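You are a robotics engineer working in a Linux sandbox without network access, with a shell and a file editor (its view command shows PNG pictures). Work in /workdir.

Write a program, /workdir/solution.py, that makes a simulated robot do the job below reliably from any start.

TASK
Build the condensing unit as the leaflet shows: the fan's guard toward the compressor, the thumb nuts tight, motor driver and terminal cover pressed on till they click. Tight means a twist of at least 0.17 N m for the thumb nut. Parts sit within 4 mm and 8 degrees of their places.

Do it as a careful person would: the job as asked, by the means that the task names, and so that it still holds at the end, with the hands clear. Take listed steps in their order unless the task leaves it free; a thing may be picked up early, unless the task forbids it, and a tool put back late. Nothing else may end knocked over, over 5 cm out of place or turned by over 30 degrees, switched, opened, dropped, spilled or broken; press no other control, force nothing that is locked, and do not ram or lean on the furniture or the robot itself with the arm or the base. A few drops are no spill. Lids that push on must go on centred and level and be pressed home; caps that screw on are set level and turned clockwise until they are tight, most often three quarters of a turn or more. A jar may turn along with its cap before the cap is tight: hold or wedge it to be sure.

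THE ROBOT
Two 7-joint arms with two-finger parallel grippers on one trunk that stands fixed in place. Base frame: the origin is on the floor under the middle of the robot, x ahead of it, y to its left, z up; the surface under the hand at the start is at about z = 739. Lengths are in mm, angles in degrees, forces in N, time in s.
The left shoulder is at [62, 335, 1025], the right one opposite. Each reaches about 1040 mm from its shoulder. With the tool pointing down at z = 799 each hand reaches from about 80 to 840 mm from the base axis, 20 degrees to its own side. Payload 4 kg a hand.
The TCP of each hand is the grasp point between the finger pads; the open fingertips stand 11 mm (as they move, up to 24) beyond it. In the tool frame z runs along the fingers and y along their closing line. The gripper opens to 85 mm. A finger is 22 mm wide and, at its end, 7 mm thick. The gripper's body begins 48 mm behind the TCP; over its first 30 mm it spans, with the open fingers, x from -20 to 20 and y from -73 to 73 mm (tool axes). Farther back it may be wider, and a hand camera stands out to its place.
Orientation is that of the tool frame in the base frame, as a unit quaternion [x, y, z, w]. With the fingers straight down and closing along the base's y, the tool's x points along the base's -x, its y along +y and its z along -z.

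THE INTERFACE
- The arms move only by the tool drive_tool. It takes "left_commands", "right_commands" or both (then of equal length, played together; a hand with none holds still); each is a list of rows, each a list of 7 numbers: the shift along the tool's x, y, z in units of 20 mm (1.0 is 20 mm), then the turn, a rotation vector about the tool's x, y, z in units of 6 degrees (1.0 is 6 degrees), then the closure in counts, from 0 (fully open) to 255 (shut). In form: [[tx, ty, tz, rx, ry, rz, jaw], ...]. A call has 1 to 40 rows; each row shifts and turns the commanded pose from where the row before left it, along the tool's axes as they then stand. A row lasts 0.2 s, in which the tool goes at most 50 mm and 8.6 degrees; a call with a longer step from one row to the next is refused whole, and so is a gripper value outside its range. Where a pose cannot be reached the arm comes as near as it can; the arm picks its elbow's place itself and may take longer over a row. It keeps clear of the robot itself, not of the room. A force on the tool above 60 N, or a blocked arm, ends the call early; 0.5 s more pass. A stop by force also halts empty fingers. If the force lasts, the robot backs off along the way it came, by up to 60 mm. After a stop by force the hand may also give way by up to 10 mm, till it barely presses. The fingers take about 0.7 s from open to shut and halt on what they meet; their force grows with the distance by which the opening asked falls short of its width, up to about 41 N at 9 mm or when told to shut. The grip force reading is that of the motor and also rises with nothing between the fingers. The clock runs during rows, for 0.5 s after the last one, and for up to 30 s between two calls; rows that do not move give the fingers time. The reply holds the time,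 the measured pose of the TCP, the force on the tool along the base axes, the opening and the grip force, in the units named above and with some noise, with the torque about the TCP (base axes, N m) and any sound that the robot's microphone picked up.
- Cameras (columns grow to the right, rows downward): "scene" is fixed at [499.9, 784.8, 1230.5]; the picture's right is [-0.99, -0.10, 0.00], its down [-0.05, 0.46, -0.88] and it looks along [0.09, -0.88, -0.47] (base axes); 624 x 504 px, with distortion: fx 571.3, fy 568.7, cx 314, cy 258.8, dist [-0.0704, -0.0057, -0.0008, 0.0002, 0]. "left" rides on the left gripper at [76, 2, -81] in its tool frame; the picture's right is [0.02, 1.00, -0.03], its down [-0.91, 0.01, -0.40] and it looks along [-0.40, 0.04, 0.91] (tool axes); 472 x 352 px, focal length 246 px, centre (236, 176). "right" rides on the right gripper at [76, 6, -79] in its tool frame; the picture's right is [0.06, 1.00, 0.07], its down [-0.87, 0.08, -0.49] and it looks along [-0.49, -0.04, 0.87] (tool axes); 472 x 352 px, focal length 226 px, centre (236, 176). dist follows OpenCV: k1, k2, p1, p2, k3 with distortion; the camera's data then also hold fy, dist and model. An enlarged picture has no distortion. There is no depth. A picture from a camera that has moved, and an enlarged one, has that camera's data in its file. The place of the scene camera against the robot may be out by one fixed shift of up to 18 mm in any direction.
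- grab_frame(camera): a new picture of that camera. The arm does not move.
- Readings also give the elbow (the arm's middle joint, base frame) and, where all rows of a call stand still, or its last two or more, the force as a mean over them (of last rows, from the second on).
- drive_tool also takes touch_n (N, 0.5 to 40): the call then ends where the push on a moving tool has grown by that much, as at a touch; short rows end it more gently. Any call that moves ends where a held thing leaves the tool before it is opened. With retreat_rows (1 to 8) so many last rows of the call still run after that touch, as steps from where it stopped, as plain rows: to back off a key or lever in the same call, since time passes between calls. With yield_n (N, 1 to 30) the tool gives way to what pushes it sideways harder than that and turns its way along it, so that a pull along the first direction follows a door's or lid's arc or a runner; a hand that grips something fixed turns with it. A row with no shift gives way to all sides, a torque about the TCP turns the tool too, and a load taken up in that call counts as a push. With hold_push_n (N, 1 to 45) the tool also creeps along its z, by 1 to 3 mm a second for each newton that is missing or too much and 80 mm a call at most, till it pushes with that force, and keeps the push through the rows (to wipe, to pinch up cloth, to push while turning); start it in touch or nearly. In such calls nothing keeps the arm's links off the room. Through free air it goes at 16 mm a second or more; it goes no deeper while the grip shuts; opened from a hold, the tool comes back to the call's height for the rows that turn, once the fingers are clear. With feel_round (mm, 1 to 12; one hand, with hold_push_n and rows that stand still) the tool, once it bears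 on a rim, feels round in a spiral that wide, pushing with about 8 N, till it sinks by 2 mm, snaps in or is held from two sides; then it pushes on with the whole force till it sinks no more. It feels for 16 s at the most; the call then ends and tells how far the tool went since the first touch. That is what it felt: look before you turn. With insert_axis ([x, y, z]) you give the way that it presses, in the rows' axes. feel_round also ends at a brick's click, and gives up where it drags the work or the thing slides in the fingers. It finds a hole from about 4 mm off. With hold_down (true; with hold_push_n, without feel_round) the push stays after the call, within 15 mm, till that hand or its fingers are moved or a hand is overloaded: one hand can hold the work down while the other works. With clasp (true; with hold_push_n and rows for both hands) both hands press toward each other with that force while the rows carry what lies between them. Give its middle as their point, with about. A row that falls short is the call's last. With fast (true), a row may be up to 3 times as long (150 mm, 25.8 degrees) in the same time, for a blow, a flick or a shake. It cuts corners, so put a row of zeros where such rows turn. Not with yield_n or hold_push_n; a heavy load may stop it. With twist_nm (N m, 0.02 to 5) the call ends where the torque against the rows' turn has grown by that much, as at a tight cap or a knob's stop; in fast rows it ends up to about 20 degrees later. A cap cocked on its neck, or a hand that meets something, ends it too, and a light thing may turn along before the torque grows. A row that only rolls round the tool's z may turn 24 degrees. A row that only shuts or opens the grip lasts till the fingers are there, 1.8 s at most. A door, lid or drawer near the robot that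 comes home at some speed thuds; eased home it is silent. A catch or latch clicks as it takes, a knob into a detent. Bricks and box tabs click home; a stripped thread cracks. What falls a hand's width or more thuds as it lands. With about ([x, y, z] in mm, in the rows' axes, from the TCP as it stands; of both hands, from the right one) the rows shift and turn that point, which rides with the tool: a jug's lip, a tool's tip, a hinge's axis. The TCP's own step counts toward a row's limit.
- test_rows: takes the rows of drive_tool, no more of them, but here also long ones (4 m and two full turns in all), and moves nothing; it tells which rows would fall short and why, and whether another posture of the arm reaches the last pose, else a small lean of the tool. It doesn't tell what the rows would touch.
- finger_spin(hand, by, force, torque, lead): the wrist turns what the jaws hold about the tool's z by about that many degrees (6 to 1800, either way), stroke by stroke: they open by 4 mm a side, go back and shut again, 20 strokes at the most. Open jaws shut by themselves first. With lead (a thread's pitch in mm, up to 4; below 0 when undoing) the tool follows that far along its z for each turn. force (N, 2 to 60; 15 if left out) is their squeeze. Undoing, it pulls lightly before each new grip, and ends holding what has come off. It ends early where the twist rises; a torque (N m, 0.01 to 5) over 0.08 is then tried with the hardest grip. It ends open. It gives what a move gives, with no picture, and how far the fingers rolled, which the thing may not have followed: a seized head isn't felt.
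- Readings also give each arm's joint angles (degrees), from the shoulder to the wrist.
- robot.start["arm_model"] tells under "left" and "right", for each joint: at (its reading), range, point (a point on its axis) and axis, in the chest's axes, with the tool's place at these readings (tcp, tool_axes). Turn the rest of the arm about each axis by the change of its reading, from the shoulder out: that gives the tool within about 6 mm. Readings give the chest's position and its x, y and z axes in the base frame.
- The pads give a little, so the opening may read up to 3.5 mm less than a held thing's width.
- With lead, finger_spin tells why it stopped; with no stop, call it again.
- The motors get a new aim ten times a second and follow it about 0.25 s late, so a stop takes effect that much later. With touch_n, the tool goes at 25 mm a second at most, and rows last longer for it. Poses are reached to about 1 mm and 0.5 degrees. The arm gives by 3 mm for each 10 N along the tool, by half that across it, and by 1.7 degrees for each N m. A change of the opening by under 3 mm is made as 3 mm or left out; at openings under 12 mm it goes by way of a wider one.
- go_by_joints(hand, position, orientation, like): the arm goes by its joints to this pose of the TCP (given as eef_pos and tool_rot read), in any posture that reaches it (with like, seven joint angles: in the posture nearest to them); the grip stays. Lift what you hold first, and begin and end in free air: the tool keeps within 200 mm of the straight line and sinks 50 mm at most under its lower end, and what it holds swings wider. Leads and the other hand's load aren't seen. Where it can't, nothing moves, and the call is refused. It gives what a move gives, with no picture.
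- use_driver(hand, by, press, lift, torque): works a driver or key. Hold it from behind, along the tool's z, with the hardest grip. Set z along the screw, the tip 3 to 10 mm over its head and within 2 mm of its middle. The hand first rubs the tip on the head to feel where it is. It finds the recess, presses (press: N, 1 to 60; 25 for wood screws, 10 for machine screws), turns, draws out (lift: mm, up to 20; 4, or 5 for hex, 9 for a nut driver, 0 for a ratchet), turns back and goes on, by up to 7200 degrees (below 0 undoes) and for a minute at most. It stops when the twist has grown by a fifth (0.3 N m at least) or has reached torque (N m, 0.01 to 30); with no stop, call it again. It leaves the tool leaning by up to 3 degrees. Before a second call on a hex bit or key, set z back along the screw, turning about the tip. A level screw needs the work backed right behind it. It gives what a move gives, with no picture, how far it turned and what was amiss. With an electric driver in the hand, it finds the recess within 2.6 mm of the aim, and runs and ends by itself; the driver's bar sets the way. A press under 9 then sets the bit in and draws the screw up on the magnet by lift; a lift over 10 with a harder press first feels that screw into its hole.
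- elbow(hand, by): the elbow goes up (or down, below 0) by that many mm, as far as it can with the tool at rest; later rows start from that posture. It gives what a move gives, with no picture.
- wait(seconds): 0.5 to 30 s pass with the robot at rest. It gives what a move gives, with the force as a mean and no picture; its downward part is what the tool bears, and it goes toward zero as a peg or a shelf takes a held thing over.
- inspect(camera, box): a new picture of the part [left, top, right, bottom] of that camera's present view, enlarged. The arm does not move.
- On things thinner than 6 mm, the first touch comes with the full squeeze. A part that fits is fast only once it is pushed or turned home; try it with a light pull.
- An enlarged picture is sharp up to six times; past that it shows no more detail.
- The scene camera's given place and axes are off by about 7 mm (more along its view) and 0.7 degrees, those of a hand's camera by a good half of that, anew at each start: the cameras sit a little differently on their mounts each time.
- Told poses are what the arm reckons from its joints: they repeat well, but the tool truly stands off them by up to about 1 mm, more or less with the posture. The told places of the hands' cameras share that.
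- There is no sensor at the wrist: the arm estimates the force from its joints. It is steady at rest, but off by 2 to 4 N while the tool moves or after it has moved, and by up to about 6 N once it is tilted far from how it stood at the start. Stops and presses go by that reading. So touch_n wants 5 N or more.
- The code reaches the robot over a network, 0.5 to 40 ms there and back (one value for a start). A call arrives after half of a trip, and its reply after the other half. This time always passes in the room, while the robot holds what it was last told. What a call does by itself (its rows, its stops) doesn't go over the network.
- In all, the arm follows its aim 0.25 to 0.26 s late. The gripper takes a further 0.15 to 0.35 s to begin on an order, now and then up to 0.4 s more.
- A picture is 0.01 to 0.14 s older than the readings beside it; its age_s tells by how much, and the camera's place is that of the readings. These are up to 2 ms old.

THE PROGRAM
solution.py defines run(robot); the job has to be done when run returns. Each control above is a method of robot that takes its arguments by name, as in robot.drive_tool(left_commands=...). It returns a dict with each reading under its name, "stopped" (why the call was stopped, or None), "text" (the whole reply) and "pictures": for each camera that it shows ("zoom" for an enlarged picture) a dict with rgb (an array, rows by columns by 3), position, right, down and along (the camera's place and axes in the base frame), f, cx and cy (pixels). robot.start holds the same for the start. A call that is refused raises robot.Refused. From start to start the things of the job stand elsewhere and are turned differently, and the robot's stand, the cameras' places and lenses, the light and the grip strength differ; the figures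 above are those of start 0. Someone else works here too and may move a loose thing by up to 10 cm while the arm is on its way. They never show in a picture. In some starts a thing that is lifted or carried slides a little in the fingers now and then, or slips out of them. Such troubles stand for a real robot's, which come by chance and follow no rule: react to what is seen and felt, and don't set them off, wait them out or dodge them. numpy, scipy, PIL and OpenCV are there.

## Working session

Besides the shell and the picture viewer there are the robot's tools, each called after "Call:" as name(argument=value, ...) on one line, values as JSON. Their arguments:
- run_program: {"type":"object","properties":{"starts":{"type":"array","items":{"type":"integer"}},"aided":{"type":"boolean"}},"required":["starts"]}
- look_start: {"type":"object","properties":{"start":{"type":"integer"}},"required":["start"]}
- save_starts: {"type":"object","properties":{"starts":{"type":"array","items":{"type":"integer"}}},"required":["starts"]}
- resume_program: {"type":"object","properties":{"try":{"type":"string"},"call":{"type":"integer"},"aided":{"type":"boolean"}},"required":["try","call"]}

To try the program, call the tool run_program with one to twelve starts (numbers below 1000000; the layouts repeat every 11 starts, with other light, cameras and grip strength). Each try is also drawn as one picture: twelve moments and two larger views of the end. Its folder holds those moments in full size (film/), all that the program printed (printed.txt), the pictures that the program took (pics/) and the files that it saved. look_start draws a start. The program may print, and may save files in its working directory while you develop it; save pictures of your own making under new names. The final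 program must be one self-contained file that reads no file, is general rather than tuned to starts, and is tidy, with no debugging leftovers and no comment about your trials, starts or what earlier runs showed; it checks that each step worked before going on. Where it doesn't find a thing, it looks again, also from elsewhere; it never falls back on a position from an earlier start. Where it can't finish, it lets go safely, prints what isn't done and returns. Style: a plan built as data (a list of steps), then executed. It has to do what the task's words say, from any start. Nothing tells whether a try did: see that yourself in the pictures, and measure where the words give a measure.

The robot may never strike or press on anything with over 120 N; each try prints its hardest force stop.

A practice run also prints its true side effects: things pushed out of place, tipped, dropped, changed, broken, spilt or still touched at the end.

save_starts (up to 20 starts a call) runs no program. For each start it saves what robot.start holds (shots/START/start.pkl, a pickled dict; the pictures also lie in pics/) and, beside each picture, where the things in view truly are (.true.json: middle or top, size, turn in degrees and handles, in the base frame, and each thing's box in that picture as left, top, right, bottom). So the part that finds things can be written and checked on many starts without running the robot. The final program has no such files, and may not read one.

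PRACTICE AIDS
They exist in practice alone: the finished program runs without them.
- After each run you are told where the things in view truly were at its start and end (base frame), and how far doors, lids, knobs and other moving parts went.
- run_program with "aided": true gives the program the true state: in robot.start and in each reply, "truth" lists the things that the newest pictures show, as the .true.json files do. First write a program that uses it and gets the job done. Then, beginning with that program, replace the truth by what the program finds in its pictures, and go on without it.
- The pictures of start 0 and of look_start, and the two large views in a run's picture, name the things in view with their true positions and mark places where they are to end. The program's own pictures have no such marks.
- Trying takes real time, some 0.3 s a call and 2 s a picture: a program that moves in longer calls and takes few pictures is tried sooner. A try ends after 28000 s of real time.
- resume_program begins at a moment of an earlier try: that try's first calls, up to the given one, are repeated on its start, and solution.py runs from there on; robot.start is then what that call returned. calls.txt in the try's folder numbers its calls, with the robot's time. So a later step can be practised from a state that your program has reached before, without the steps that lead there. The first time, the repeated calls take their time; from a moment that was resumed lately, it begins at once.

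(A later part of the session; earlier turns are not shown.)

View /workdir/view/s.png

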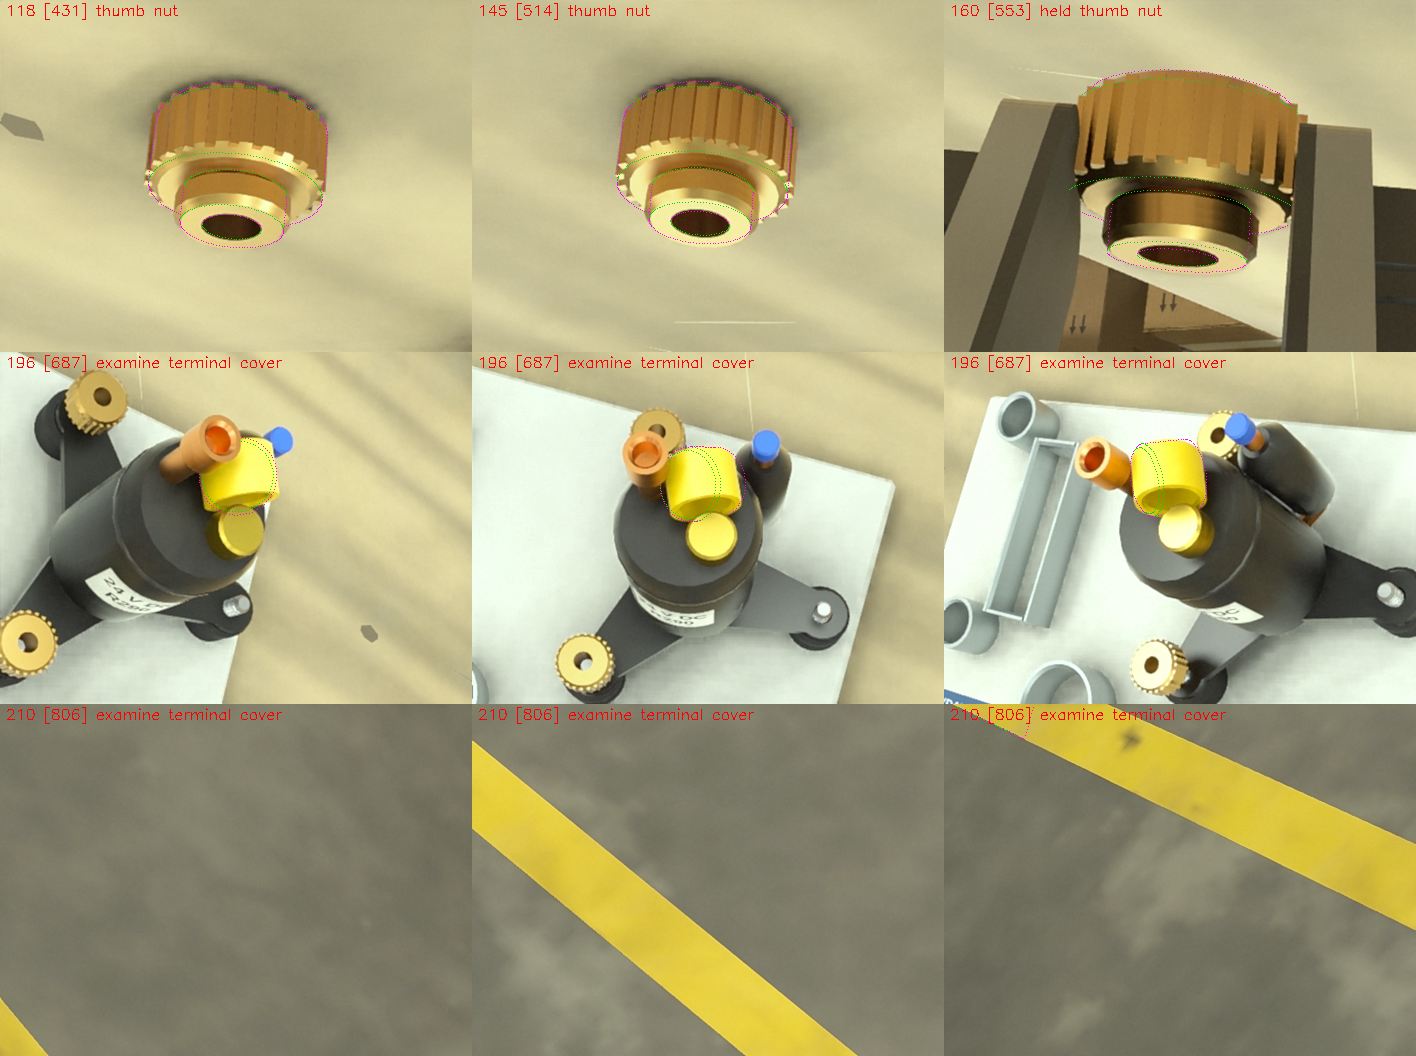

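```bash
cd /workdir && wc -l src/*.py && ls dev runs | head -120 && cat dev/build.sh
```

```text
    24 src/00_head.py
    39 src/01_dev.py
   181 src/10_geometry.py
   219 src/20_models.py
   105 src/30_view.py
   101 src/35_fit.py
   112 src/37_colour.py
   200 src/40_arm.py
   177 src/50_bench.py
   233 src/55_search.py
   109 src/60_grips.py
   405 src/70_skills.py
    89 src/80_plan.py
  1994 total
dev:
C0.pkl
ba.pkl
ba.py
base.py
build.sh
cal0.py
cal_018_0.pkl
cal_018_1.pkl
cal_018_10.pkl
cal_018_2.pkl
cal_018_3.pkl
cal_018_4.pkl
cal_018_5.pkl
cal_018_6.pkl
cal_018_7.pkl
cal_018_8.pkl
cal_018_9.pkl
drop.py
ed.py
ev.sh
h.py
h2.py
lg.py
lib.py
mosaic.py
notight.py
plan_test.py
pmodels.py
reset.py
seed.py
sheet.py
snaps.py
src_v1
st.py
state.py
survey.py
t.py
t2.py
t3.py
top.py
tr.py
x1.py
x2.py
x3.py
x4.py
x_cal.py

runs:
002_start1
003_start0
004_start0
005_start0
006_start0
007_start0
009_start0
010_start0
010_start9
011_start0
012_start0
013_start0
014_start0
015_start0
016_start0
017_start0
018_start0
018_start1
018_start10
018_start2
018_start3
018_start4
018_start5
018_start6
018_start7
018_start8
018_start9
019_start0
019_start1
019_start10
019_start2
019_start3
019_start4
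019_start5
019_start6
019_start7
019_start8
019_start9
020_start7
021_start11
021_start12
021_start13
021_start14
021_start15
021_start16
021_start17
021_start18
021_start19
021_start20
021_start21
022_start0
022_start9
023_start0
023_start1
023_start2
023_start3
023_start7
023_start9
#!/bin/bash
# build.sh [final] [extra file]
cd /workdir
if [ "$1" = final ]; then cat src/*.py | grep -v '# DEV$' > solution.py; else cat src/*.py $1 > solution.py; fi
python3 -m py_compile solution.py && wc -l solution.py
```

```bash
cd /workdir && cat src/00_head.py src/01_dev.py src/10_geometry.py src/20_models.py
```

```text
"""Builds the condensing unit of the leaflet with two arms and their hand cameras.

Every part has a mesh, which is fitted to the edges in enlarged pictures: on the bench, in the hand and in its seat.
PLAN lists the steps; each one is checked by sight, touch or sound before the next begins.
Lengths are in mm and angles in degrees. Meshes and seats are drawn at one nominal size and scaled to what is seen.
"""
import itertools
import re
from collections import Counter
from contextlib import suppress
from dataclasses import dataclass
from functools import lru_cache, partial
from operator import itemgetter

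import cv2
import numpy as np
from scipy.spatial import cKDTree
from scipy.spatial.transform import Rotation

UP = np.array([0.0, 0.0, 1.0])


class Trouble(Exception):
    """A step did not go as it should."""
import pickle, os, time  # DEV
np.set_printoptions(precision=2, suppress=True, linewidth=200)  # DEV
COUNT = [0, 0]  # DEV
def dev(*a): print(f"[{COUNT[1]}]", *[round(float(x), 2) if isinstance(x, (float, np.floating)) else x for x in a], flush=True, file=open('dev.txt', 'a') if os.path.exists('log.txt') else None)  # DEV
def snap(tag, views, items, others=(), seed=None):  # DEV
    if not os.path.exists('printed.txt'): return  # DEV
    os.makedirs('snaps', exist_ok=True); ims = []; COUNT[0] += 1  # DEV
    for v in views:  # DEV
        im = np.clip(255 * (v.rgb[:, :, ::-1] / 255) ** .8, 0, 255).astype(np.uint8).copy()  # DEV
        for mesh, T in items:  # DEV
            loc, n, rim = v.trace(mesh, T, others, 3)  # DEV
            for p, r in zip(np.rint(v.project(carry(T, loc))).astype(int), rim): im[p[1], p[0]] = (255, 0, 255) if r else (0, 220, 0)  # DEV
        cv2.putText(im, f'{COUNT[0]} [{COUNT[1]}] {tag}', (5, 15), 0, .5, (0, 0, 255), 1); ims.append(im)  # DEV
    cv2.imwrite(f'snaps/{COUNT[0]:03d}_{COUNT[1]}_{tag.replace(" ", "_")}.png', np.hstack(ims))  # DEV
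    names = {id(k.mesh): n for n, k in globals().items() if isinstance(k, Kind)}  # DEV
    pickle.dump(dict(views=[pack(v) for v in views], items=[(names.get(id(m)), T) for m, T in items], others=[(names.get(id(m)), T) for m, T in others], seed=seed), open(f'snaps/{COUNT[0]:03d}.pkl', 'wb'))  # DEV
class Spy:  # DEV
    def __init__(s, robot): s.robot = robot; s.start = robot.start; s.Refused = robot.Refused; s.log = open('log.txt', 'w'); s.truth = robot.start.get('truth')  # DEV
    def __getattr__(s, name):  # DEV
        def call(**k):  # DEV
            r = getattr(s.robot, name)(**k); COUNT[1] += 1; s.truth = r.get('truth')  # DEV
            if s.truth: pickle.dump((COUNT[1], name, s.truth), open('truth.pkl', 'ab'))  # DEV
            a = k.get('hand') or k.get('camera') or ('left' if 'left_commands' in k else 'right')  # DEV
            extra = [l for l in r['text'].split('\n') if not l.startswith(('left_', 'right_', 'chest', 't:', 'left joints', 'right joints'))]  # DEV
            print(COUNT[1], name, {x: (len(y) if x.endswith('commands') else y) for x, y in k.items()}, *[r.get(x) for x in ('t', a + '_eef_pos', a + '_ft_force', a + '_wrist_torque', a + '_finger_gap', a + '_finger_force', a + '_joint angles') if x in r], extra if name != 'inspect' else '', file=s.log, flush=True)  # DEV
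            return r  # DEV
        return call  # DEV
def pack(v): return dict(frame=v.frame, f=v.f, centre=v.centre, png=cv2.imencode('.png', v.rgb.astype(np.uint8))[1], tool=v.covers[0][1], gap=v.gap)  # DEV
STATE = None; T0 = time.time()  # DEV
def seats(): return [s[3] for s in PLAN if len(s) > 3]  # DEV
def checkpoint(bench, name):  # DEV
    dev('==', name, round(time.time() - T0)); names = {id(k): n for n, k in globals().items() if isinstance(k, Kind)}  # DEV
    os.makedirs('states', exist_ok=True); pickle.dump((name, bench.level, bench.scale, bench.ground, [(names[id(t.kind)], t.frame, t.seat and seats().index(t.seat), t.fast, t.fallen) for t in bench.things], [(a.correction, a.opening, a.load and bench.things.index(a.load), a.hold) for a in bench.arms]), open(f'states/{COUNT[1]}.pkl', 'wb'))  # DEV
def resume(bench):  # DEV
    if STATE is None: return  # DEV
    name, bench.level, bench.scale, bench.ground, things, arms = STATE  # DEV
    bench.things = [Thing(globals()[n], f, None if s is None else seats()[s], *rest) for n, f, s, *rest in things]  # DEV
    for a, (c, o, l, h) in zip(bench.arms, arms): a.correction, a.opening, a.load, a.hold = c, o, None if l is None else bench.things[l], h  # DEV
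    if name == 'trouble' and hasattr(a.robot, 'Refused'): recover(bench)  # DEV


# ---------------------------------------------------------------- geometry

def pose(at=(0, 0, 0), yaw=0.0, pitch=0.0, roll=0.0):
    """A 4 x 4 frame: turned about z, then about its y, then about its x."""
    angles = np.radians([yaw, pitch, roll])
    (cz, cy, cx), (sz, sy, sx) = np.cos(angles), np.sin(angles)
    return np.array([[cz * cy, cz * sy * sx - sz * cx, cz * sy * cx + sz * sx, at[0]],
                     [sz * cy, sz * sy * sx + cz * cx, sz * sy * cx - cz * sx, at[1]],
                     [-sy, cy * sx, cy * cx, at[2]],
                     [0, 0, 0, 1.0]])


def twist(vector):
    """The frame of a shift (mm) and a rotation vector (degrees)."""
    frame = pose(vector[:3])
    frame[:3, :3] = Rotation.from_rotvec(vector[3:6], degrees=True).as_matrix()
    return frame


def untwist(frame):
    return np.r_[frame[:3, 3], Rotation.from_matrix(frame[:3, :3]).as_rotvec(degrees=True)]


def inv(frame):
    return np.linalg.inv(frame)


def carry(frame, points):
    return np.asarray(points, float) @ frame[:3, :3].T + frame[:3, 3]


def sized(frame, scale):
    return frame * [scale, scale, scale, 1]


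def scale_of(frame):
    return norm(frame[:3, 0])


def rigid(frame):
    return sized(frame, 1 / scale_of(frame))


def raised(frame, by):
    return pose((0, 0, by)) @ frame


def turned(frame, yaw, about=(0, 0, 0)):
    """The frame, turned about the vertical through one of its points."""
    pivot = carry(frame, about)
    return pose(pivot, yaw) @ pose(-pivot) @ frame


def unit(vectors):
    return vectors / (np.linalg.norm(vectors, axis=-1, keepdims=True) + 1e-12)


def norm(vector):
    return float(np.linalg.norm(vector))


def heading(vector):
    return float(np.degrees(np.arctan2(vector[1], vector[0])))


def wrap(angle, period=360.0):
    return (angle + period / 2) % period - period / 2


def tilt_of(frame):
    return float(np.degrees(np.arccos(np.clip(frame[2, 2] / scale_of(frame), -1, 1))))


def lathe(profile, colours, frame=np.eye(4), sides=32):
    """A loft of circles; the profile lists (radius, height) from the bottom, round the outside, to the top."""
    a = np.linspace(0, 2 * np.pi, sides, endpoint=False)
    return carry(frame, [np.c_[r * np.cos(a), r * np.sin(a), np.full(sides, z)] for r, z in profile]), colours


def oblong(profile, colours, frame=np.eye(4)):
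    """A loft of rectangles; the profile lists (half length, half width, height)."""
    return carry(frame, [[(x, y, z), (-x, y, z), (-x, -y, z), (x, -y, z)] for x, y, z in profile]), colours


def block(x, y, bottom, top, colour, frame=np.eye(4)):
    return oblong([(0, 0, bottom), (x, y, bottom), (x, y, top), (0, 0, top)], colour, frame)


def bevelled(x, y, top, bevel, colour):
    def ring(a, b, cut, z):
        return [(sx * u, sy * v, z) for sx, sy in ((1, 1), (-1, 1), (-1, -1), (1, -1))
                for u, v in ((a, b - cut), (a - cut, b))[::sx * sy]]

    face = (x - bevel, y - bevel, 0.05)
    return np.array([ring(0, 0, 0, 0), ring(*face, 0), ring(x, y, bevel, bevel), ring(x, y, bevel, top - bevel),
                     ring(*face, top), ring(0, 0, 0, top)], float), colour


def prism(outline, bottom, top, colour, frame=np.eye(4)):
    outline = np.asarray(outline, float)
    middle = np.zeros_like(outline) + outline.mean(0)
    layers = [(middle, bottom), (outline, bottom), (outline, top), (middle, top)]
    return carry(frame, [np.c_[ring, np.full(len(ring), z)] for ring, z in layers]), colour


def tube(path, radius, colour):
    """A round tube along a path of (x, z) points."""
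    path = np.asarray(path, float)
    legs = unit(np.diff(path, axis=0))
    ways = np.r_[legs[:1], legs[:-1] + legs[1:], legs[-1:]]
    return np.array([lathe([(radius, 0)], colour, pose((x, 0, z), pitch=heading(way[::-1])), 20)[0][0]
                     for (x, z), way in zip(path, ways)]), colour


class Mesh:
    """Coloured four-sided faces and the edges between them, made from lofts."""

    def __init__(self, *lofts):
        quads, colours, edges, sides = [], [], [], []
        for rings, colour in lofts:
            bands, count = len(rings) - 1, rings.shape[1]
            names = colour.split()
            ahead = np.roll(rings, -1, 1)
            index = len(colours) + np.arange(bands * count).reshape(bands, count)
            quads.append(np.stack([rings[:-1], ahead[:-1], ahead[1:], rings[1:]], 2).reshape(-1, 4, 3))
            colours += [names[min(band, len(names) - 1)] for band in range(bands) for _ in range(count)]
            edges += [np.stack([rings[:-1], rings[1:]], 2), np.stack([rings[1:-1], ahead[1:-1]], 2)]
            sides += [np.stack([index, np.roll(index, 1, 1)], 2), np.stack([index[:-1], index[1:]], 2)]
        self.quads = q = np.concatenate(quads)
        self.colours = np.array(colours)
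        self.edges = np.concatenate([e.reshape(-1, 2, 3) for e in edges])
        self.sides = np.concatenate([s.reshape(-1, 2) for s in sides])
        spans = np.cross(q[:, 2] - q[:, 0], q[:, 3] - q[:, 1]) / 2
        self.normals, self.areas, self.centres = unit(spans), np.linalg.norm(spans, axis=1), q.mean(1)
        one, other = self.sides.T
        bent = (self.normals[one] * self.normals[other]).sum(1) < 0.8
        self.creased = bent | (self.colours[one] != self.colours[other])
        self.low, self.high = q.min((0, 1)), q.max((0, 1))
        self.corners = np.array(list(itertools.product(*zip(self.low, self.high))))
        self.middle = (self.low + self.high) / 2

    def facing(self, eye):
        return ((eye - self.centres) * self.normals).sum(1) > 0

    def scatter(self, count):
        """Points spread over the surface, and the faces that they lie on."""
        faces = np.searchsorted(np.cumsum(self.areas), (np.arange(count) + 0.5) / count * self.areas.sum())
        u, v = ((np.arange(count)[:, None] * step + 0.5) % 1 for step in (0.7548777, 0.5698403))
        a, b, c, d = self.quads[faces].transpose(1, 0, 2)
        return (a + u * (b - a)) * (1 - v) + (d + u * (c - d)) * v, faces

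    def hides(self, eye, points, margin=0.4):
        """Which points lie behind the surface as seen from the eye."""
        hidden = np.zeros(len(points), bool)
        rays = points - eye
        with np.errstate(divide="ignore", invalid="ignore"):
            spans = np.sort([(self.low - eye) / rays, (self.high - eye) / rays], axis=0)
        near = np.flatnonzero(np.maximum(spans[0].max(1), 0) < np.minimum(spans[1].min(1), 1))
        front = self.facing(eye)
        if len(near) and front.any():
            quads, normals, ways = self.quads[front] - eye, self.normals[front], unit(rays[near])
            walls = unit(np.cross(np.roll(quads, -1, 1), quads)).astype(np.float32)
            inside = np.ones((len(near), len(quads)), bool)
            for k in range(4):
                inside &= ways.astype(np.float32) @ walls[:, k].T >= -1e-7
            ray, face = np.nonzero(inside)
            depth = (quads[face, 0] * normals[face]).sum(1) / np.minimum((ways[ray] * normals[face]).sum(1), -1e-9)
            hidden[near[ray[depth < np.linalg.norm(rays[near[ray]], axis=1) - margin]]] = True
        return hidden

    def outline(self, eye, spacing):
        """Evenly spaced places (edge, share of its length) on the creases and the silhouette."""
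        one, other = self.facing(eye)[self.sides.T]
        edges = np.flatnonzero((one != other) | (self.creased & one))
        lengths = np.linalg.norm(np.diff(self.edges[edges], axis=1)[:, 0], axis=1)
        ends = np.cumsum(lengths)
        along = np.arange(spacing / 2, lengths.sum(), spacing)
        k = np.searchsorted(ends, along)
        return edges[k], 1 - (ends[k] - along) / lengths[k], (one != other)[edges[k]]


# ---------------------------------------------------------------- the parts and the hand

COMPRESSOR_SEAT = pose((78, 18, 28))
FEET = [pose(yaw=angle) @ pose((62, 0, 0)) for angle in (120, 0, 240)]
STUDS = [(COMPRESSOR_SEAT @ foot)[:2, 3] for foot in FEET]
SLOT = pose((-75, 20, 0))
RING = pose((-22, -68, 0))


def port(x, y, top, neck):
    return lathe([(5, top - 12 - neck), (5, top - 14), (7.6, top - 12), (7.6, top), (5.7, top), (4.5, top - 1.3),
                  (4.5, top - 10), (0, top - 10)], "copper", pose((x, y, 0)), 24)


def pan_mesh():
    def cup(bore, frame):
        return lathe([(bore + 3, 12), (bore + 3, 32), (bore + 1.3, 32), (bore, 29), (bore, 12), (bore - 1, 12)],
                     "grey", frame)

    def walls(x, y, top, colour, frame):
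        shape = [(4, 12), (3, 12), (3, top - 0.3), (1.5, top), (0, top - 3), (0, 12), (-1, 12)]
        return oblong([(x + out, y + out, z) for out, z in shape], colour, frame)

    studs = [lathe([(3.95, 12), (3.95, 41.4), (2.75, 43), (0, 43)], "grey", pose((x, y, 0)), 16) for x, y in STUDS]
    return Mesh(bevelled(160, 100, 12, 2.6, "white"), *studs,
                cup(11.7, pose((-109, 80, 0))), cup(11.7, pose((-109, -40, 0))), cup(20.8, RING),
                walls(13.3, 46.8, 30, "grey", SLOT), walls(35.5, 13.5, 20, "black", pose((112, -76, 0))),
                block(40, 8, 11, 12.1, "blue", pose((-100, -86, 0))))


def mount_mesh():
    return Mesh(lathe([(4.45, 0), (13.85, 0), (13.85, 5), (12.4, 8), (13.85, 11), (13.85, 16), (4.45, 16), (4.45, 0),
                       (5, 0)], "black"))


def nut_mesh():
    return Mesh(lathe([(4, 0), (7, 0), (7, 5), (11.8, 5), (11.8, 14.6), (10.6, 16), (4, 16), (4, 0), (5, 0)], "yellow"))


def cover_mesh():
    return Mesh(lathe([(0, 15), (9.6, 15), (9.6, 0), (12.65, 0), (12.65, 16.8), (11.45, 18), (0, 18)], "yellow"))


def receiver_mesh():
    return Mesh(lathe([(0, 0), (20, 0), (20, 89), (16, 100), (5, 106)], "red"), port(0, 0, 130, 12))


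def compressor_mesh():
    eyes = [lathe([(4.5, 0), (11.7, 0), (11.7, 4), (4.5, 4), (4.5, 0), (5, 0)], "black", foot, 24) for foot in FEET]
    legs = [prism([(-47, -19.1), (-5.5, -10.1), (-5.5, 10.1), (-47, 19.1)], 0, 4, "black", foot) for foot in FEET]
    return Mesh(*eyes, *legs, port(-16, 8, 114, 22),
                lathe([(0, 2), (27.9, 2), (27.9, 67), (28.4, 68.3), (28.4, 73), (25, 82), (0, 83)], "black"),
                lathe([(9, 80), (9, 91.2), (8, 92.2), (0, 92.2)], "yellow", pose((11, -6, 0))),
                lathe([(0, 18), (4, 18), (11.3, 24), (11.3, 66), (4, 72), (4, 82), (5, 82), (5, 87.3), (4, 88.3),
                       (0, 88.3)], "black black black black copper blue", pose((20, 34.6, 0)), 24))


def driver_mesh():
    fins = [block(0.85, 12, 37, 50, "grey", pose((x, 0, 0))) for x in np.linspace(-32, 32, 13)]
    return Mesh(bevelled(35, 13, 34, 2, "blue"), block(33, 12, 34, 37, "grey"),
                block(25, 13.1, 13.8, 27.2, "white"), *fins)


def condenser_mesh():
    headers = [lathe([(0, 0), (11, 0), (11, 116), (7.6, 116), (7.6, 130), (5.7, 130), (4.5, 128.7), (4.5, 120),
                      (0, 120)], "grey grey grey copper", pose((0, y, 0)), 24) for y in (-60, 60)]
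    return Mesh(*headers, block(8.9, 55, 24.5, 113.6, "grey"))


def pipe_mesh(span, radius, length, colour):
    bend = [(span / 2 - 16.4 * t * t, 34 - 16.4 * (1 - t) ** 2) for t in np.linspace(0, 1, 7)]
    half = [(span / 2, 0), *bend]
    return Mesh(tube([(-x, z) for x, z in half] + half[::-1], 3.95, "copper"),
                lathe([(3.95, -length - 7), (radius, -length), (radius, length), (3.95, length + 7)], colour,
                      pose((0, 0, 34), pitch=90), 24))


@dataclass
class Handle:
    """Where the fingers can take a part."""
    at: tuple
    width: float            # between the pads
    depth: float            # how far past its middle the fingertips go
    bearings: tuple = (0,)  # where the hand's camera may be, seen from the part
    leans: tuple = (0,)     # sideways leans of the hand that it allows
    squeeze: float = 12     # how far under the width the jaws are told to go
    lift: float = 25        # how far the hand rises till the part hangs free


@dataclass(eq=False)
class Kind:
    """A kind of thing."""
    name: str
    mesh: Mesh
    period: float               # the turn after which it looks the same, 0 if it is round
    handles: tuple = ()
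    rests: tuple = ((0, 0),)    # how it can rest on the bench, the best way first: tipped by how much, and which way
    pegs: tuple = ((0, 0, 0),)  # the points that have to meet the seat
    flip: float = 360           # the roll after which it looks the same
    weight: float = 0           # N, where it matters

    def __post_init__(self):
        self.points = self.mesh.scatter(int(min(self.mesh.areas.sum() / 14, 7000)))[0]
        self.turns = np.array([pose(self.mesh.middle * UP, yaw, roll=roll) @ pose(-self.mesh.middle * UP)
                               for roll in np.arange(0, 360, self.flip) for yaw in np.arange(0, 360, self.period or 15)])

    def bottom(self, frame):
        return carry(frame, self.mesh.quads)[..., 2].min()

    def stance(self, scale, tip=0, way=0):
        """Its frame when it rests on the origin, tipped like that."""
        frame = sized(pose(pitch=tip) @ pose(yaw=-way), scale) @ pose(-self.mesh.middle * UP)
        return raised(frame, -self.bottom(frame))

    def period_in(self, frame):
        """The turn about the vertical after which it looks the same."""
        return self.period if abs(tilt_of(frame) - 90) > 85 else 360


UPRIGHT, ON_SIDE, UPSIDE_DOWN = (0, 0), (90, 0), (180, 0)
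EIGHTHS = 0, -22.5, 22.5, -45, 45

PAN = Kind("base pan", pan_mesh(), 360)
BOARD = Kind("parts board", Mesh(block(90, 120, 0, 15, "wood")), 180)
MOUNT = Kind("mount", mount_mesh(), 0,
             handles=(Handle((0, 0, 11), 27, 8, squeeze=5), Handle((0, 0, 8), 16, 4, leans=(90,), squeeze=5)),
             rests=(UPRIGHT, ON_SIDE), flip=180)
NUT = Kind("thumb nut", nut_mesh(), 0,
           handles=(Handle((0, 0, 12), 24.5, 8), Handle((0, 0, 7), 24.5, 6.5), Handle((0, 0, 8), 16, 5, leans=(90,))),
           rests=(UPRIGHT, ON_SIDE, UPSIDE_DOWN, (45, 0)))
COVER = Kind("terminal cover", cover_mesh(), 0,
             handles=(Handle((0, 0, 13), 25.3, 7), Handle((0, 0, 6), 25.3, 8), Handle((0, 0, 9), 18, 4, leans=(90,))),
             rests=(UPRIGHT, ON_SIDE, UPSIDE_DOWN))
COMPRESSOR = Kind("compressor", compressor_mesh(), 360,
                  handles=(Handle((0, 0, 66), 56, 14, (*range(15, 106, 15), *range(195, 286, 15))),),
                  rests=(UPRIGHT, (102, 180), (102, 300), (92, 45), (92, 75)),
                  pegs=tuple(foot[:3, 3] for foot in FEET), weight=7)
DRIVER = Kind("motor driver", driver_mesh(), 180,
              handles=(Handle((0, 0, 30), 26, 14), Handle((0, 0, 22), 70, 9, (90,))),
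              rests=(UPRIGHT, ON_SIDE, (90, 90), UPSIDE_DOWN), pegs=((-35, 0, 0), (35, 0, 0)))
FAN = Kind("fan", Mesh(block(12.5, 46, 0, 92, "black")), 360,
           handles=(Handle((0, 0, 78), 25, 18, (90, 270)),),
           rests=(UPRIGHT, ON_SIDE), pegs=((0, -46, 0), (0, 46, 0)), flip=90)
RECEIVER = Kind("receiver", receiver_mesh(), 0, handles=(Handle((0, 0, 84), 40, 12),), rests=(UPRIGHT, ON_SIDE))
CONDENSER = Kind("condenser", condenser_mesh(), 180,
                 handles=(Handle((0, 0, 107), 18, 12, (90,)), Handle((0, 60, 129.5), 15.2, 6.5, (0, 180), squeeze=4, lift=130)),
                 rests=(UPRIGHT, ON_SIDE), pegs=((0, -60, 0), (0, 60, 0)))
LIQUID_PIPE = Kind("liquid pipe", pipe_mesh(91.4, 10.9, 20, "black"), 180,
                   handles=(Handle((0, 0, 34), 21, 14, leans=EIGHTHS), Handle((45.7, 0, 11), 7.5, 6, (90, 270))),
                   rests=((90, 90),), pegs=((-45.7, 0, 0), (45.7, 0, 0)))
DISCHARGE_PIPE = Kind("discharge pipe", pipe_mesh(179.3, 8.9, 28, "copper"), 180,
                      handles=(Handle((0, 0, 34), 17.5, 14, leans=EIGHTHS), Handle((89.65, 0, 11), 7.5, 6, (90, 270))),
                      rests=((90, 90),), pegs=((-89.65, 0, 0), (89.65, 0, 0)))

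WIDE = 85.0


def fingertip(gap):
    """How far the fingertips stand beyond the TCP; they swing on links."""
    return np.sqrt(57.5 ** 2 - (gap / 2 - 5.5) ** 2) - 32.8


def pads_mesh(gap):
    tip, arc = fingertip(gap), np.radians(np.linspace(0, 90, 5))
    half = [(11, tip - 37.5), *zip(6.1 + 4.9 * np.cos(arc), tip - 4.9 + 4.9 * np.sin(arc))]
    outline = half + [(-x, z) for x, z in half[::-1]]
    rings = [np.array([(x, -gap / 2 - y, z) for x, z in outline]) for y in (0.1, 2.05, 6.7)]
    rings = [0 * rings[0] + rings[0].mean(0), *rings, 0 * rings[-1] + rings[-1].mean(0)]
    return Mesh(*[(carry(pose(yaw=yaw), rings), "black black grey") for yaw in (0, 180)])


@lru_cache(maxsize=None)
def fingers_mesh(gap, pads=True):
    """What the fingers hide from the hand's camera."""
    tip, y, lofts = fingertip(gap), gap / 2, []
    for side in (pose(), pose(yaw=180)):
        links = [(y + 1, tip - 40), (5, -85), (75, -90), (y + 33, tip - 46), (y + 10, tip - 37)]
        lofts += [block(8, 4, tip - 45, tip - 5, "black", side @ pose((0, y + 10.6, 0))),
                  prism(links, -16, 16, "black", side @ pose(yaw=90, roll=90))]
        if pads:
            lofts.append(block(12, 4.2, tip - 38, tip + 0.8, "black", side @ pose((0, y + 3.4, 0))))
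    return Mesh(*lofts)


def hand_boxes(gap):
    """Boxes round the half of the hand with y above 0, as their low and high corners."""
    tip, y = fingertip(gap), gap / 2
    return np.array([[(-11, y, tip - 38), (11, y + 7, tip + 1)],
                     [(-7, y + 7, tip - 38), (7, y + 14, tip - 5)],
                     [(-14, y + 1, tip - 50), (14, y + 16, tip - 37)],
                     [(-15, y, tip - 60), (15, y + 33, tip - 43)],
                     [(-18, y / 2 + 4, -60), (18, y / 2 + 50, tip - 60)],
                     [(-20, 0, -95), (20, 30, -48)],
                     [(-16, 0, -95), (16, y / 4 + 63, -58)],
                     [(-56, 0, -122), (0, 22, -82)],
                     [(30, 0, -128), (106, 21, -76)],
                     [(0, 0, -170), (74, 48, -140)],
                     [(-42, 0, -330), (42, 42, -95)]]).transpose(1, 0, 2)


@lru_cache(maxsize=None)
def hand_points(gap, spacing=40):
    """Points all over the hand."""
    grids = [[np.linspace(low, high, int((high - low) / spacing) + 2) for low, high in box]
             for box in hand_boxes(gap).transpose(1, 2, 0)[1:]]
    return np.r_[np.unique(pads_mesh(gap).quads.reshape(-1, 3), axis=0),
                 [(x, side * y, z) for grid in grids for x, y, z, side in itertools.product(*grid, (1, -1))]]


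def hand_clearance(tool, gap, points):
    """The least distance from the hand to any of the points, up to 40 mm."""
    local = carry(inv(tool), points)
    local[:, 1] = np.abs(local[:, 1])
    local = local[(local[:, 2] < 65) & (local[:, 1] < 115) & (np.abs(local[:, 0] - 25) < 120), None]
    low, high = hand_boxes(gap)
    outside = np.maximum(np.maximum(low - local, local - high), 0)
    return float(np.sqrt((outside ** 2).sum(2).min(initial=1600)))
```

```bash
cd /workdir && cat src/30_view.py src/35_fit.py src/37_colour.py
```

```text
# ---------------------------------------------------------------- pictures

class View:
    """A picture, its camera's frame, and the (mesh, frame) pairs that rode in front of that camera."""

    def __init__(self, picture, correction=np.eye(4), covers=()):
        frame = pose(picture["position"])
        axes = np.array([picture["right"], picture["down"], picture["along"]]).T
        frame[:3, :3] = Rotation.from_matrix(axes).as_matrix()
        self.frame = frame @ correction
        self.f = picture["f"]
        self.centre = np.array([picture["cx"], picture["cy"]]) - 0.5
        self.rgb = np.asarray(picture["rgb"], np.float32)
        self.size = np.array(self.rgb.shape[1::-1])
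        self.covers = list(covers)
        self.maps = {}
        self.gap = getattr(View, "last", 85)  # DEV

    @property
    def eye(self):
        return self.frame[:3, 3]

    def depth(self, points):
        return np.maximum((points - self.eye) @ self.frame[:3, 2], 1.0)

    def project(self, points):
        local = (points - self.eye) @ self.frame[:3, :3]
        return self.centre + self.f * local[..., :2] / np.maximum(local[..., 2:], 1.0)

    def rays(self, pixels):
        flat = (np.asarray(pixels, float) - self.centre) / self.f
        return flat @ self.frame[:3, :2].T + self.frame[:3, 2]

    def on_level(self, pixels, z):
        rays = self.rays(pixels)
        return self.eye + rays * (z - self.eye[2]) / np.minimum(rays[..., 2:], -1e-3)

    def brightness(self, points):
        pixels = self.project(points)[None].astype(np.float32)
        return cv2.remap(self.rgb, pixels, None, cv2.INTER_LINEAR)[0].mean(1)

    def holds(self, pixels, border=3):
        return ((pixels >= border) & (pixels <= self.size - 1 - border)).all(-1)

    def shows(self, points, solids):
        shown = self.holds(self.project(points))
        for mesh, frame in [*solids, *self.covers]:
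            back = inv(frame)
            shown[shown] = ~mesh.hides(carry(back, self.eye), carry(back, points[shown]))
        return shown

    def trace(self, mesh, frame, others=(), spacing=5.0):
        """The visible edge points of a mesh: own coordinates, normals in the picture, silhouette or not."""
        step = spacing * self.depth(carry(frame, mesh.middle)) / self.f
        edges, share, rim = mesh.outline(carry(inv(frame), self.eye), max(step, 0.4))
        start, end = mesh.edges[edges].transpose(1, 0, 2)
        local = start + (end - start) * share[:, None]
        points = carry(frame, local)
        way = self.project(carry(frame, local + 0.1 * unit(end - start))) - self.project(points)
        keep = self.shows(points, [(mesh, frame), *others])
        keep &= np.linalg.norm(way, axis=1) > 0.02 * self.f / self.depth(points)
        self.traced = edges[keep], share[keep]  # DEV
        return local[keep], unit(way[keep])[:, ::-1] * [1, -1], rim[keep]

    def steps(self, pixels, normals, reach):
        """The colour steps along each normal: their offsets (px) and heights, 0 where there is none."""
        offsets = np.arange(-reach - 2, reach + 3)
        line = pixels[:, None] + offsets[:, None] * normals[:, None]
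        aside = normals[:, None, ::-1] * [1, -1]
        profile = sum(cv2.remap(self.rgb, (line + k * aside).astype(np.float32), None, cv2.INTER_LINEAR,
                                borderMode=cv2.BORDER_REPLICATE) for k in (-2, -1, 0, 1, 2)) / 5
        slope = np.linalg.norm(profile[:, 2:] - profile[:, :-2], axis=2)
        before, here, after = slope[:, :-2], slope[:, 1:-1], slope[:, 2:]
        peak = (here >= before) & (here > after)
        shift = 0.5 * (before - after) / np.minimum(before - 2 * here + after, -1e-6)
        return offsets[2:-2] + shift * peak, here * peak / (40 + profile[:, 2:-2].mean(2)) * 140

    def match(self, points, normals, doubt):
        """Pairs edge points with steps about `doubt` mm away: planes through the eye, and their weights."""
        pixels = self.project(points)
        spread = np.maximum(doubt * self.f / self.depth(points), 1.0)[:, None]
        offsets, heights = self.steps(pixels, normals, int(min(2.5 * spread.max(), 60)) + 1)
        trust = np.maximum(heights - 7, 0) / (heights + 25)
        best = np.arange(len(points)), (trust * np.exp(-0.5 * (offsets / spread) ** 2)).argmax(1)
        found = pixels + offsets[best][:, None] * normals
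        planes = unit(np.cross(self.rays(found), self.rays(found + normals[:, ::-1] * [1, -1])))
        return planes, trust[best]

    def edge_map(self, blur):
        """For eight directions, how clear an edge lies within about `blur` px of each pixel."""
        blur = int(np.clip(round(blur), 1, 12))
        if blur not in self.maps:
            smooth = cv2.GaussianBlur(self.rgb, (0, 0), 0.8)
            gx, gy = (cv2.Sobel(smooth, -1, *d) / 4 for d in ((1, 0), (0, 1)))
            xx, yy, xy = (gx * gx).sum(2), (gy * gy).sum(2), (gx * gy).sum(2)
            height = np.sqrt(xx + yy) / (40 + smooth.mean(2)) * 140
            trust = np.maximum(height - 6, 0) / (height + 30)
            double = np.arctan2(2 * xy, xx - yy)
            disc = cv2.getStructuringElement(cv2.MORPH_ELLIPSE, (blur | 1, blur | 1))
            layers = [trust * np.maximum(np.cos(double - k * np.float32(np.pi / 4)), 0) ** 3 for k in range(8)]
            layers = np.array([cv2.GaussianBlur(cv2.dilate(layer, disc), (0, 0), blur / 2) for layer in layers])
            self.maps[blur] = (layers - 0.7 * layers.mean(0)).astype(np.float16)
        return self.maps[blur]


def seek(mesh, frames, views, others, radius, step):
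    """Slides the mesh over the level from each frame; gives (score, frame) for each, the best first."""
    line = np.arange(-np.ceil(radius / step), np.ceil(radius / step) + 1) * step
    shifts = np.array([(x, y, 0) for x in line for y in line if np.hypot(x, y) <= radius + step])
    found = []
    for frame in frames:
        scores, weight = np.zeros(len(shifts)), 20.0
        for view in views:
            blur = step * view.f / view.depth(carry(frame, mesh.middle))
            local, normals, rim = view.trace(mesh, frame, others, 6)
            pixels = np.rint(view.project(carry(frame, local) + shifts[:, None])).astype(int)
            u, v = np.clip(pixels, 0, view.size - 1).transpose(2, 0, 1)
            ways = np.rint(np.arctan2(normals[:, 1], normals[:, 0]) * 8 / np.pi).astype(int) % 8
            weights = np.where(rim, 1, 0.5)
            scores += (view.edge_map(blur)[ways, v, u] * view.holds(pixels)) @ weights
            weight += weights.sum()
        found.append((scores.max() / weight, pose(shifts[scores.argmax()]) @ frame))
    return sorted(found, key=itemgetter(0), reverse=True)


def fit(mesh, frame, views, others, slack, doubts=(1.5, 1, 0.6, 0.4, 0.3), pivot=None):
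    """Moves a mesh onto the edges in the views.

    slack is how far it is likely to be off in shift (3), turn (3) and size (percent), in the pivot's frame.
    """
    pivot = pose(carry(frame, mesh.middle * (slack[6] == 0))) if pivot is None else pivot
    stiffness = np.diag(1 / np.maximum(slack, 1e-3) ** 2)
    rest, moved = inv(pivot) @ frame, np.zeros(7)
    for doubt in doubts:
        traces = [(view, *view.trace(mesh, frame, others)) for view in views]
        for _ in range(2):
            normal, pull = stiffness.copy(), stiffness @ moved
            for view, local, normals, rim in traces:
                if len(local):
                    points = carry(frame, local)
                    planes, trust = view.match(points, normals, doubt)
                    misses = ((points - view.eye) * planes).sum(1)
                    noise = np.hypot(0.5 * view.depth(points) / view.f, 0.08)
                    weights = trust * np.where(rim, 0.2, 0.1) / noise ** 2
                    weights /= (1 + (misses / np.maximum(1.5 * noise, doubt / 1.5)) ** 2) ** 2
                    planes, arms = planes @ pivot[:3, :3], carry(inv(pivot), points) - moved[:3]
                    slopes = np.c_[planes, np.radians(np.cross(arms, planes)), (arms * planes).sum(1) / 100]
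                    normal += slopes.T @ (slopes * weights[:, None])
                    pull += slopes.T @ (misses * weights)
            moved -= np.linalg.solve(normal, pull)
            frame = pivot @ sized(twist(moved), 1 + moved[6] / 100) @ rest
    return frame


def support(mesh, frame, views, others, known=()):
    """The share of the mesh's visible edges that the views show where they should be, apart from known solids' edges."""
    hits, total = 0.0, 5.0
    for view in views:
        local, normals, rim = view.trace(mesh, frame, others, 4)
        if len(local):
            points = carry(frame, local)
            pixels, zoom = view.project(points), view.f / view.depth(points)
            offsets, heights = view.steps(pixels, normals, 5)
            shown = ((np.abs(offsets) < 0.6 + 0.3 * zoom[:, None]) & (heights > 11)).any(1)
            for solid, place in known:
                theirs = view.project(carry(place, view.trace(solid, place, [(mesh, frame)], 2)[0]))
                shown &= cKDTree(theirs).query(pixels)[0] > 1 + zoom
            weights = np.where(rim, 1, 0.4)
            hits += weights @ shown
            total += weights.sum()
    return hits / total


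def locate(kind, frames, views, others, radius, turn):
    """Where a resting thing is, within `radius` mm and `turn` degrees of one of the frames: (support, frame)."""
    mesh = kind.mesh
    reach = np.linalg.norm((mesh.corners - mesh.middle) @ frames[0][:2, :3].T, axis=1).max()
    for step in [10] * (radius > 50) + [min(radius / 8, 4)] * (radius > 8) + [min(0.4 + reach / 300, 0.8)]:
        notch = np.degrees(1.5 * step / reach)
        yaws = np.arange(-np.ceil(turn / notch), np.ceil(turn / notch) + 1) * notch
        frames = [turned(frame, yaw, mesh.middle * UP) for frame in frames for yaw in yaws
                  if abs(yaw) <= (kind.period_in(frame) + notch) / 2]
        frames = [frame for _, frame in seek(mesh, frames, views, others, radius, step)[:3]]
        radius, turn = max(7, 1.5 * step), notch / 2
    tipped = tilt_of(frames[0]) > 0.01
    slack = np.multiply((2, 2, 1, 2, 2, 3, 0), (1, 1, tipped, tipped, tipped, 1, 0))
    return best_of(mesh, [fit(mesh, frame, views, others, slack, (0.8, 0.5, 0.3)) for frame in frames[:2]], views, others)


def roam(mesh, frames, views, others, slack, rounds, pivot=None):
    """Fits a mesh from each of the frames, and then from random nudges of the best fit so far: (support, frame)."""
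    def settle(frame):
        return fit(mesh, frame, views, others, (*slack, 0), (slack[0] / 2, slack[0] / 3, 1, 0.6, 0.3), pivot)

    best = best_of(mesh, map(settle, frames), views, others)
    for nudge in np.random.default_rng(0).normal(0, slack, (rounds, 6)):
        about = pose(carry(best[1], mesh.middle)) if pivot is None else pivot
        frame = settle(about @ twist(nudge) @ inv(about) @ best[1])
        best = max(best, (support(mesh, frame, views, others), frame), key=itemgetter(0))
    return best


def best_of(mesh, frames, views, others):
    return max(((support(mesh, frame, views, others), frame) for frame in frames), key=itemgetter(0))


# ---------------------------------------------------------------- searching by colour

TINTS = {"black": 0, "white": 1, "grey": 1, "red": 2, "blue": 3, "yellow": 4, "copper": 4, "wood": 5}


def ramp(values, low, high):
    return np.clip((values - low) / (high - low), 0, 1)


def covered(view, solids, colours=tuple(TINTS)):
    """The pixels that lie on or beside the solids' faces of these colours."""
    mask = np.zeros(view.rgb.shape[:2], np.uint8)
    for mesh, frame in solids:
        for quad in view.project(carry(frame, mesh.quads[np.isin(mesh.colours, colours)])):
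            cv2.fillConvexPoly(mask, np.rint(quad).astype(np.int32), 1)
    return cv2.dilate(mask, np.ones((5, 5), np.uint8)) > 0


def tints(view, level):
    """How well each pixel fits each of the TINTS, judged against the wood of the bench; last, whether it counts."""
    rgb = cv2.GaussianBlur(view.rgb, (0, 0), 0.6)
    hue, saturation, value = cv2.split(cv2.cvtColor(rgb / 255, cv2.COLOR_RGB2HSV))
    free = ~covered(view, view.covers)
    wood = free & (hue < 75) & (saturation > 0.2) & (value > 0.35)
    light, depth = (np.median(x[wood]) for x in (value, saturation)) if wood.mean() > 0.02 else (0.8, 0.4)
    black = ramp(value / light, 0.7, 0.5) * ramp(saturation * value / (depth * light), 0.5, 0.3)
    white = ramp(saturation / depth, 0.7, 0.45) * ramp(value / light, 0.5, 0.8)
    red = ramp(np.abs(wrap(hue)), 22, 14) * ramp(saturation, 0.5, 0.65) * (1 - black)
    blue = ramp(np.abs(hue - 225), 45, 30) * ramp(saturation, 0.15, 0.35)
    window = int(60 * view.f / (view.eye[2] - level)) | 1
    ratios = np.log((rgb + 20) / (cv2.medianBlur(view.rgb.astype(np.uint8), min(window, 99)) + 20.0))
    odd = ramp(np.maximum(np.ptp(ratios, axis=2), ratios.mean(2)), 0.1, 0.25) * (1 - np.maximum(black, blue))
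    wood = ramp(saturation / depth, 0.35, 0.6) * (1 - np.max([black, red, blue], 0))
    return (np.dstack([black, white, red, blue, odd, wood * (1 - 0.4 * odd), free]) * free[..., None]).astype("f4")


class ColourMap:
    """The colours that several views show in layers over the bench, without the things that are known."""
    CELL, LAYER, RIM = 5.0, 10.0, 48

    def __init__(self, views, level, low, high):
        self.views, self.level, self.low = views, level, np.asarray(low, float)
        self.x, self.y = np.meshgrid(*(np.arange(a, b, self.CELL) for a, b in zip(low, high)), indexing="ij")
        self.maps = [tints(view, level) for view in views]
        self.layers = {}

    def blank(self, solids):
        """Lets the solids' own colours count as bare bench."""
        for view, maps in zip(self.views, self.maps):
            known = covered(view, solids)
            maps[known, TINTS["yellow"]] *= 1 - maps[known, TINTS["white"]]
            for colour, tint in TINTS.items():
                maps[covered(view, solids, [colour]), tint] = 0
            maps[known, 5] = 0.8 * (maps[known, 6] - maps[known, :5].max(1))
        self.layers = {}

    def layer(self, k):
        """Each tint as a mean over the views; wood, which shows that a place is empty, as their most."""
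        if k not in self.layers:
            points = np.dstack([self.x, self.y, np.full_like(self.x, self.level + k * self.LAYER)])
            sums, wood = 0, 0
            for view, maps in zip(self.views, self.maps):
                seen = cv2.remap(maps, view.project(points).astype("f4"), None, cv2.INTER_LINEAR)
                sums = sums + seen * unit(view.eye - points)[..., 2:].astype("f4") ** 3
                wood = np.maximum(wood, seen[..., 5])
            shares = np.dstack([sums[..., :5] / (sums[..., 6:] + 0.02), wood]).transpose(2, 0, 1)
            self.layers[k] = np.pad(shares, [(0, 0), (self.RIM, self.RIM), (self.RIM, self.RIM)])
        return self.layers[k]

    def mean(self, tint, points):
        """For each cell, the mean of a tint over points that are given from that cell."""
        rows, columns = self.x.shape
        cells = np.rint(points / (self.CELL, self.CELL, self.LAYER)).astype(int) + (self.RIM, self.RIM, 0)
        return sum(self.layer(k)[tint, i:i + rows, j:j + columns] for i, j, k in cells) / len(cells)

    @staticmethod
    def probes(mesh, stance):
        """What a part shows from above, as (tint, points, weight); last the wood round it."""
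        points, faces = mesh.scatter(1500)
        eyes = carry(inv(stance), [(0, 0, 500), (250, 0, 500), (-250, 0, 500), (0, 250, 500), (0, -250, 500)])
        weights = sum(np.maximum(mesh.normals[faces] @ unit(eye), 0) * ~mesh.hides(eye, points) for eye in eyes)
        points, colours = carry(stance, points), np.array([TINTS[name] for name in mesh.colours[faces]])
        probes, steps = [], (np.arange(24) + 0.5) / 24
        for tint in set(colours[weights > 0]):
            shares = np.cumsum(weights * (colours == tint)) / weights.sum()
            probes.append((tint, points[np.searchsorted(shares, steps * shares[-1])], shares[-1] ** 0.7))
        wider = (points[:, None, :2] + lathe([(9, 0)], "", sides=8)[0][0, :, :2]).reshape(-1, 2)
        hull = cv2.convexHull(wider.astype("f4"))[:, 0]
        hull = np.r_[hull, hull[:1]]
        along = np.r_[0, np.cumsum(np.linalg.norm(np.diff(hull, axis=0), axis=1))]
        rim = [np.interp(steps * along[-1], along, column) for column in hull.T]
        return probes + [(TINTS["wood"], np.c_[rim[0], rim[1], np.full(24, points[:, 2].mean())], 1.5)]

    def candidates(self, kind, stance, count, hints=()):
        """The frames in which a part's colours fit best, as (score, frame); places near the hints are favoured."""
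        probes = self.probes(kind.mesh, stance)
        radius = np.linalg.norm(probes[-1][1][:, :2], axis=1).max()
        yaws = np.arange(0, kind.period_in(stance) or 1, np.clip(900 // radius, 6, 30))
        scores = np.ones((len(yaws), *self.x.shape), "f4")
        for (score, yaw), (tint, points, weight) in itertools.product(zip(scores, yaws), probes):
            score *= (0.1 + 0.9 * self.mean(tint, carry(pose(yaw=yaw), points))) ** np.float32(weight)
        best, found = scores.max(0), []
        for x, y, _ in hints:
            best[np.hypot(self.x - x, self.y - y) > 180] *= 0.4
        for _ in range(count):
            i, j = np.unravel_index(best.argmax(), best.shape)
            at = (self.x[i, j], self.y[i, j], self.level)
            found.append((best[i, j], pose(at, yaws[scores[:, i, j].argmax()]) @ stance))
            cv2.circle(best, (int(j), int(i)), int(max(radius / 3, 20) / self.CELL), 0, -1)
        return found
```

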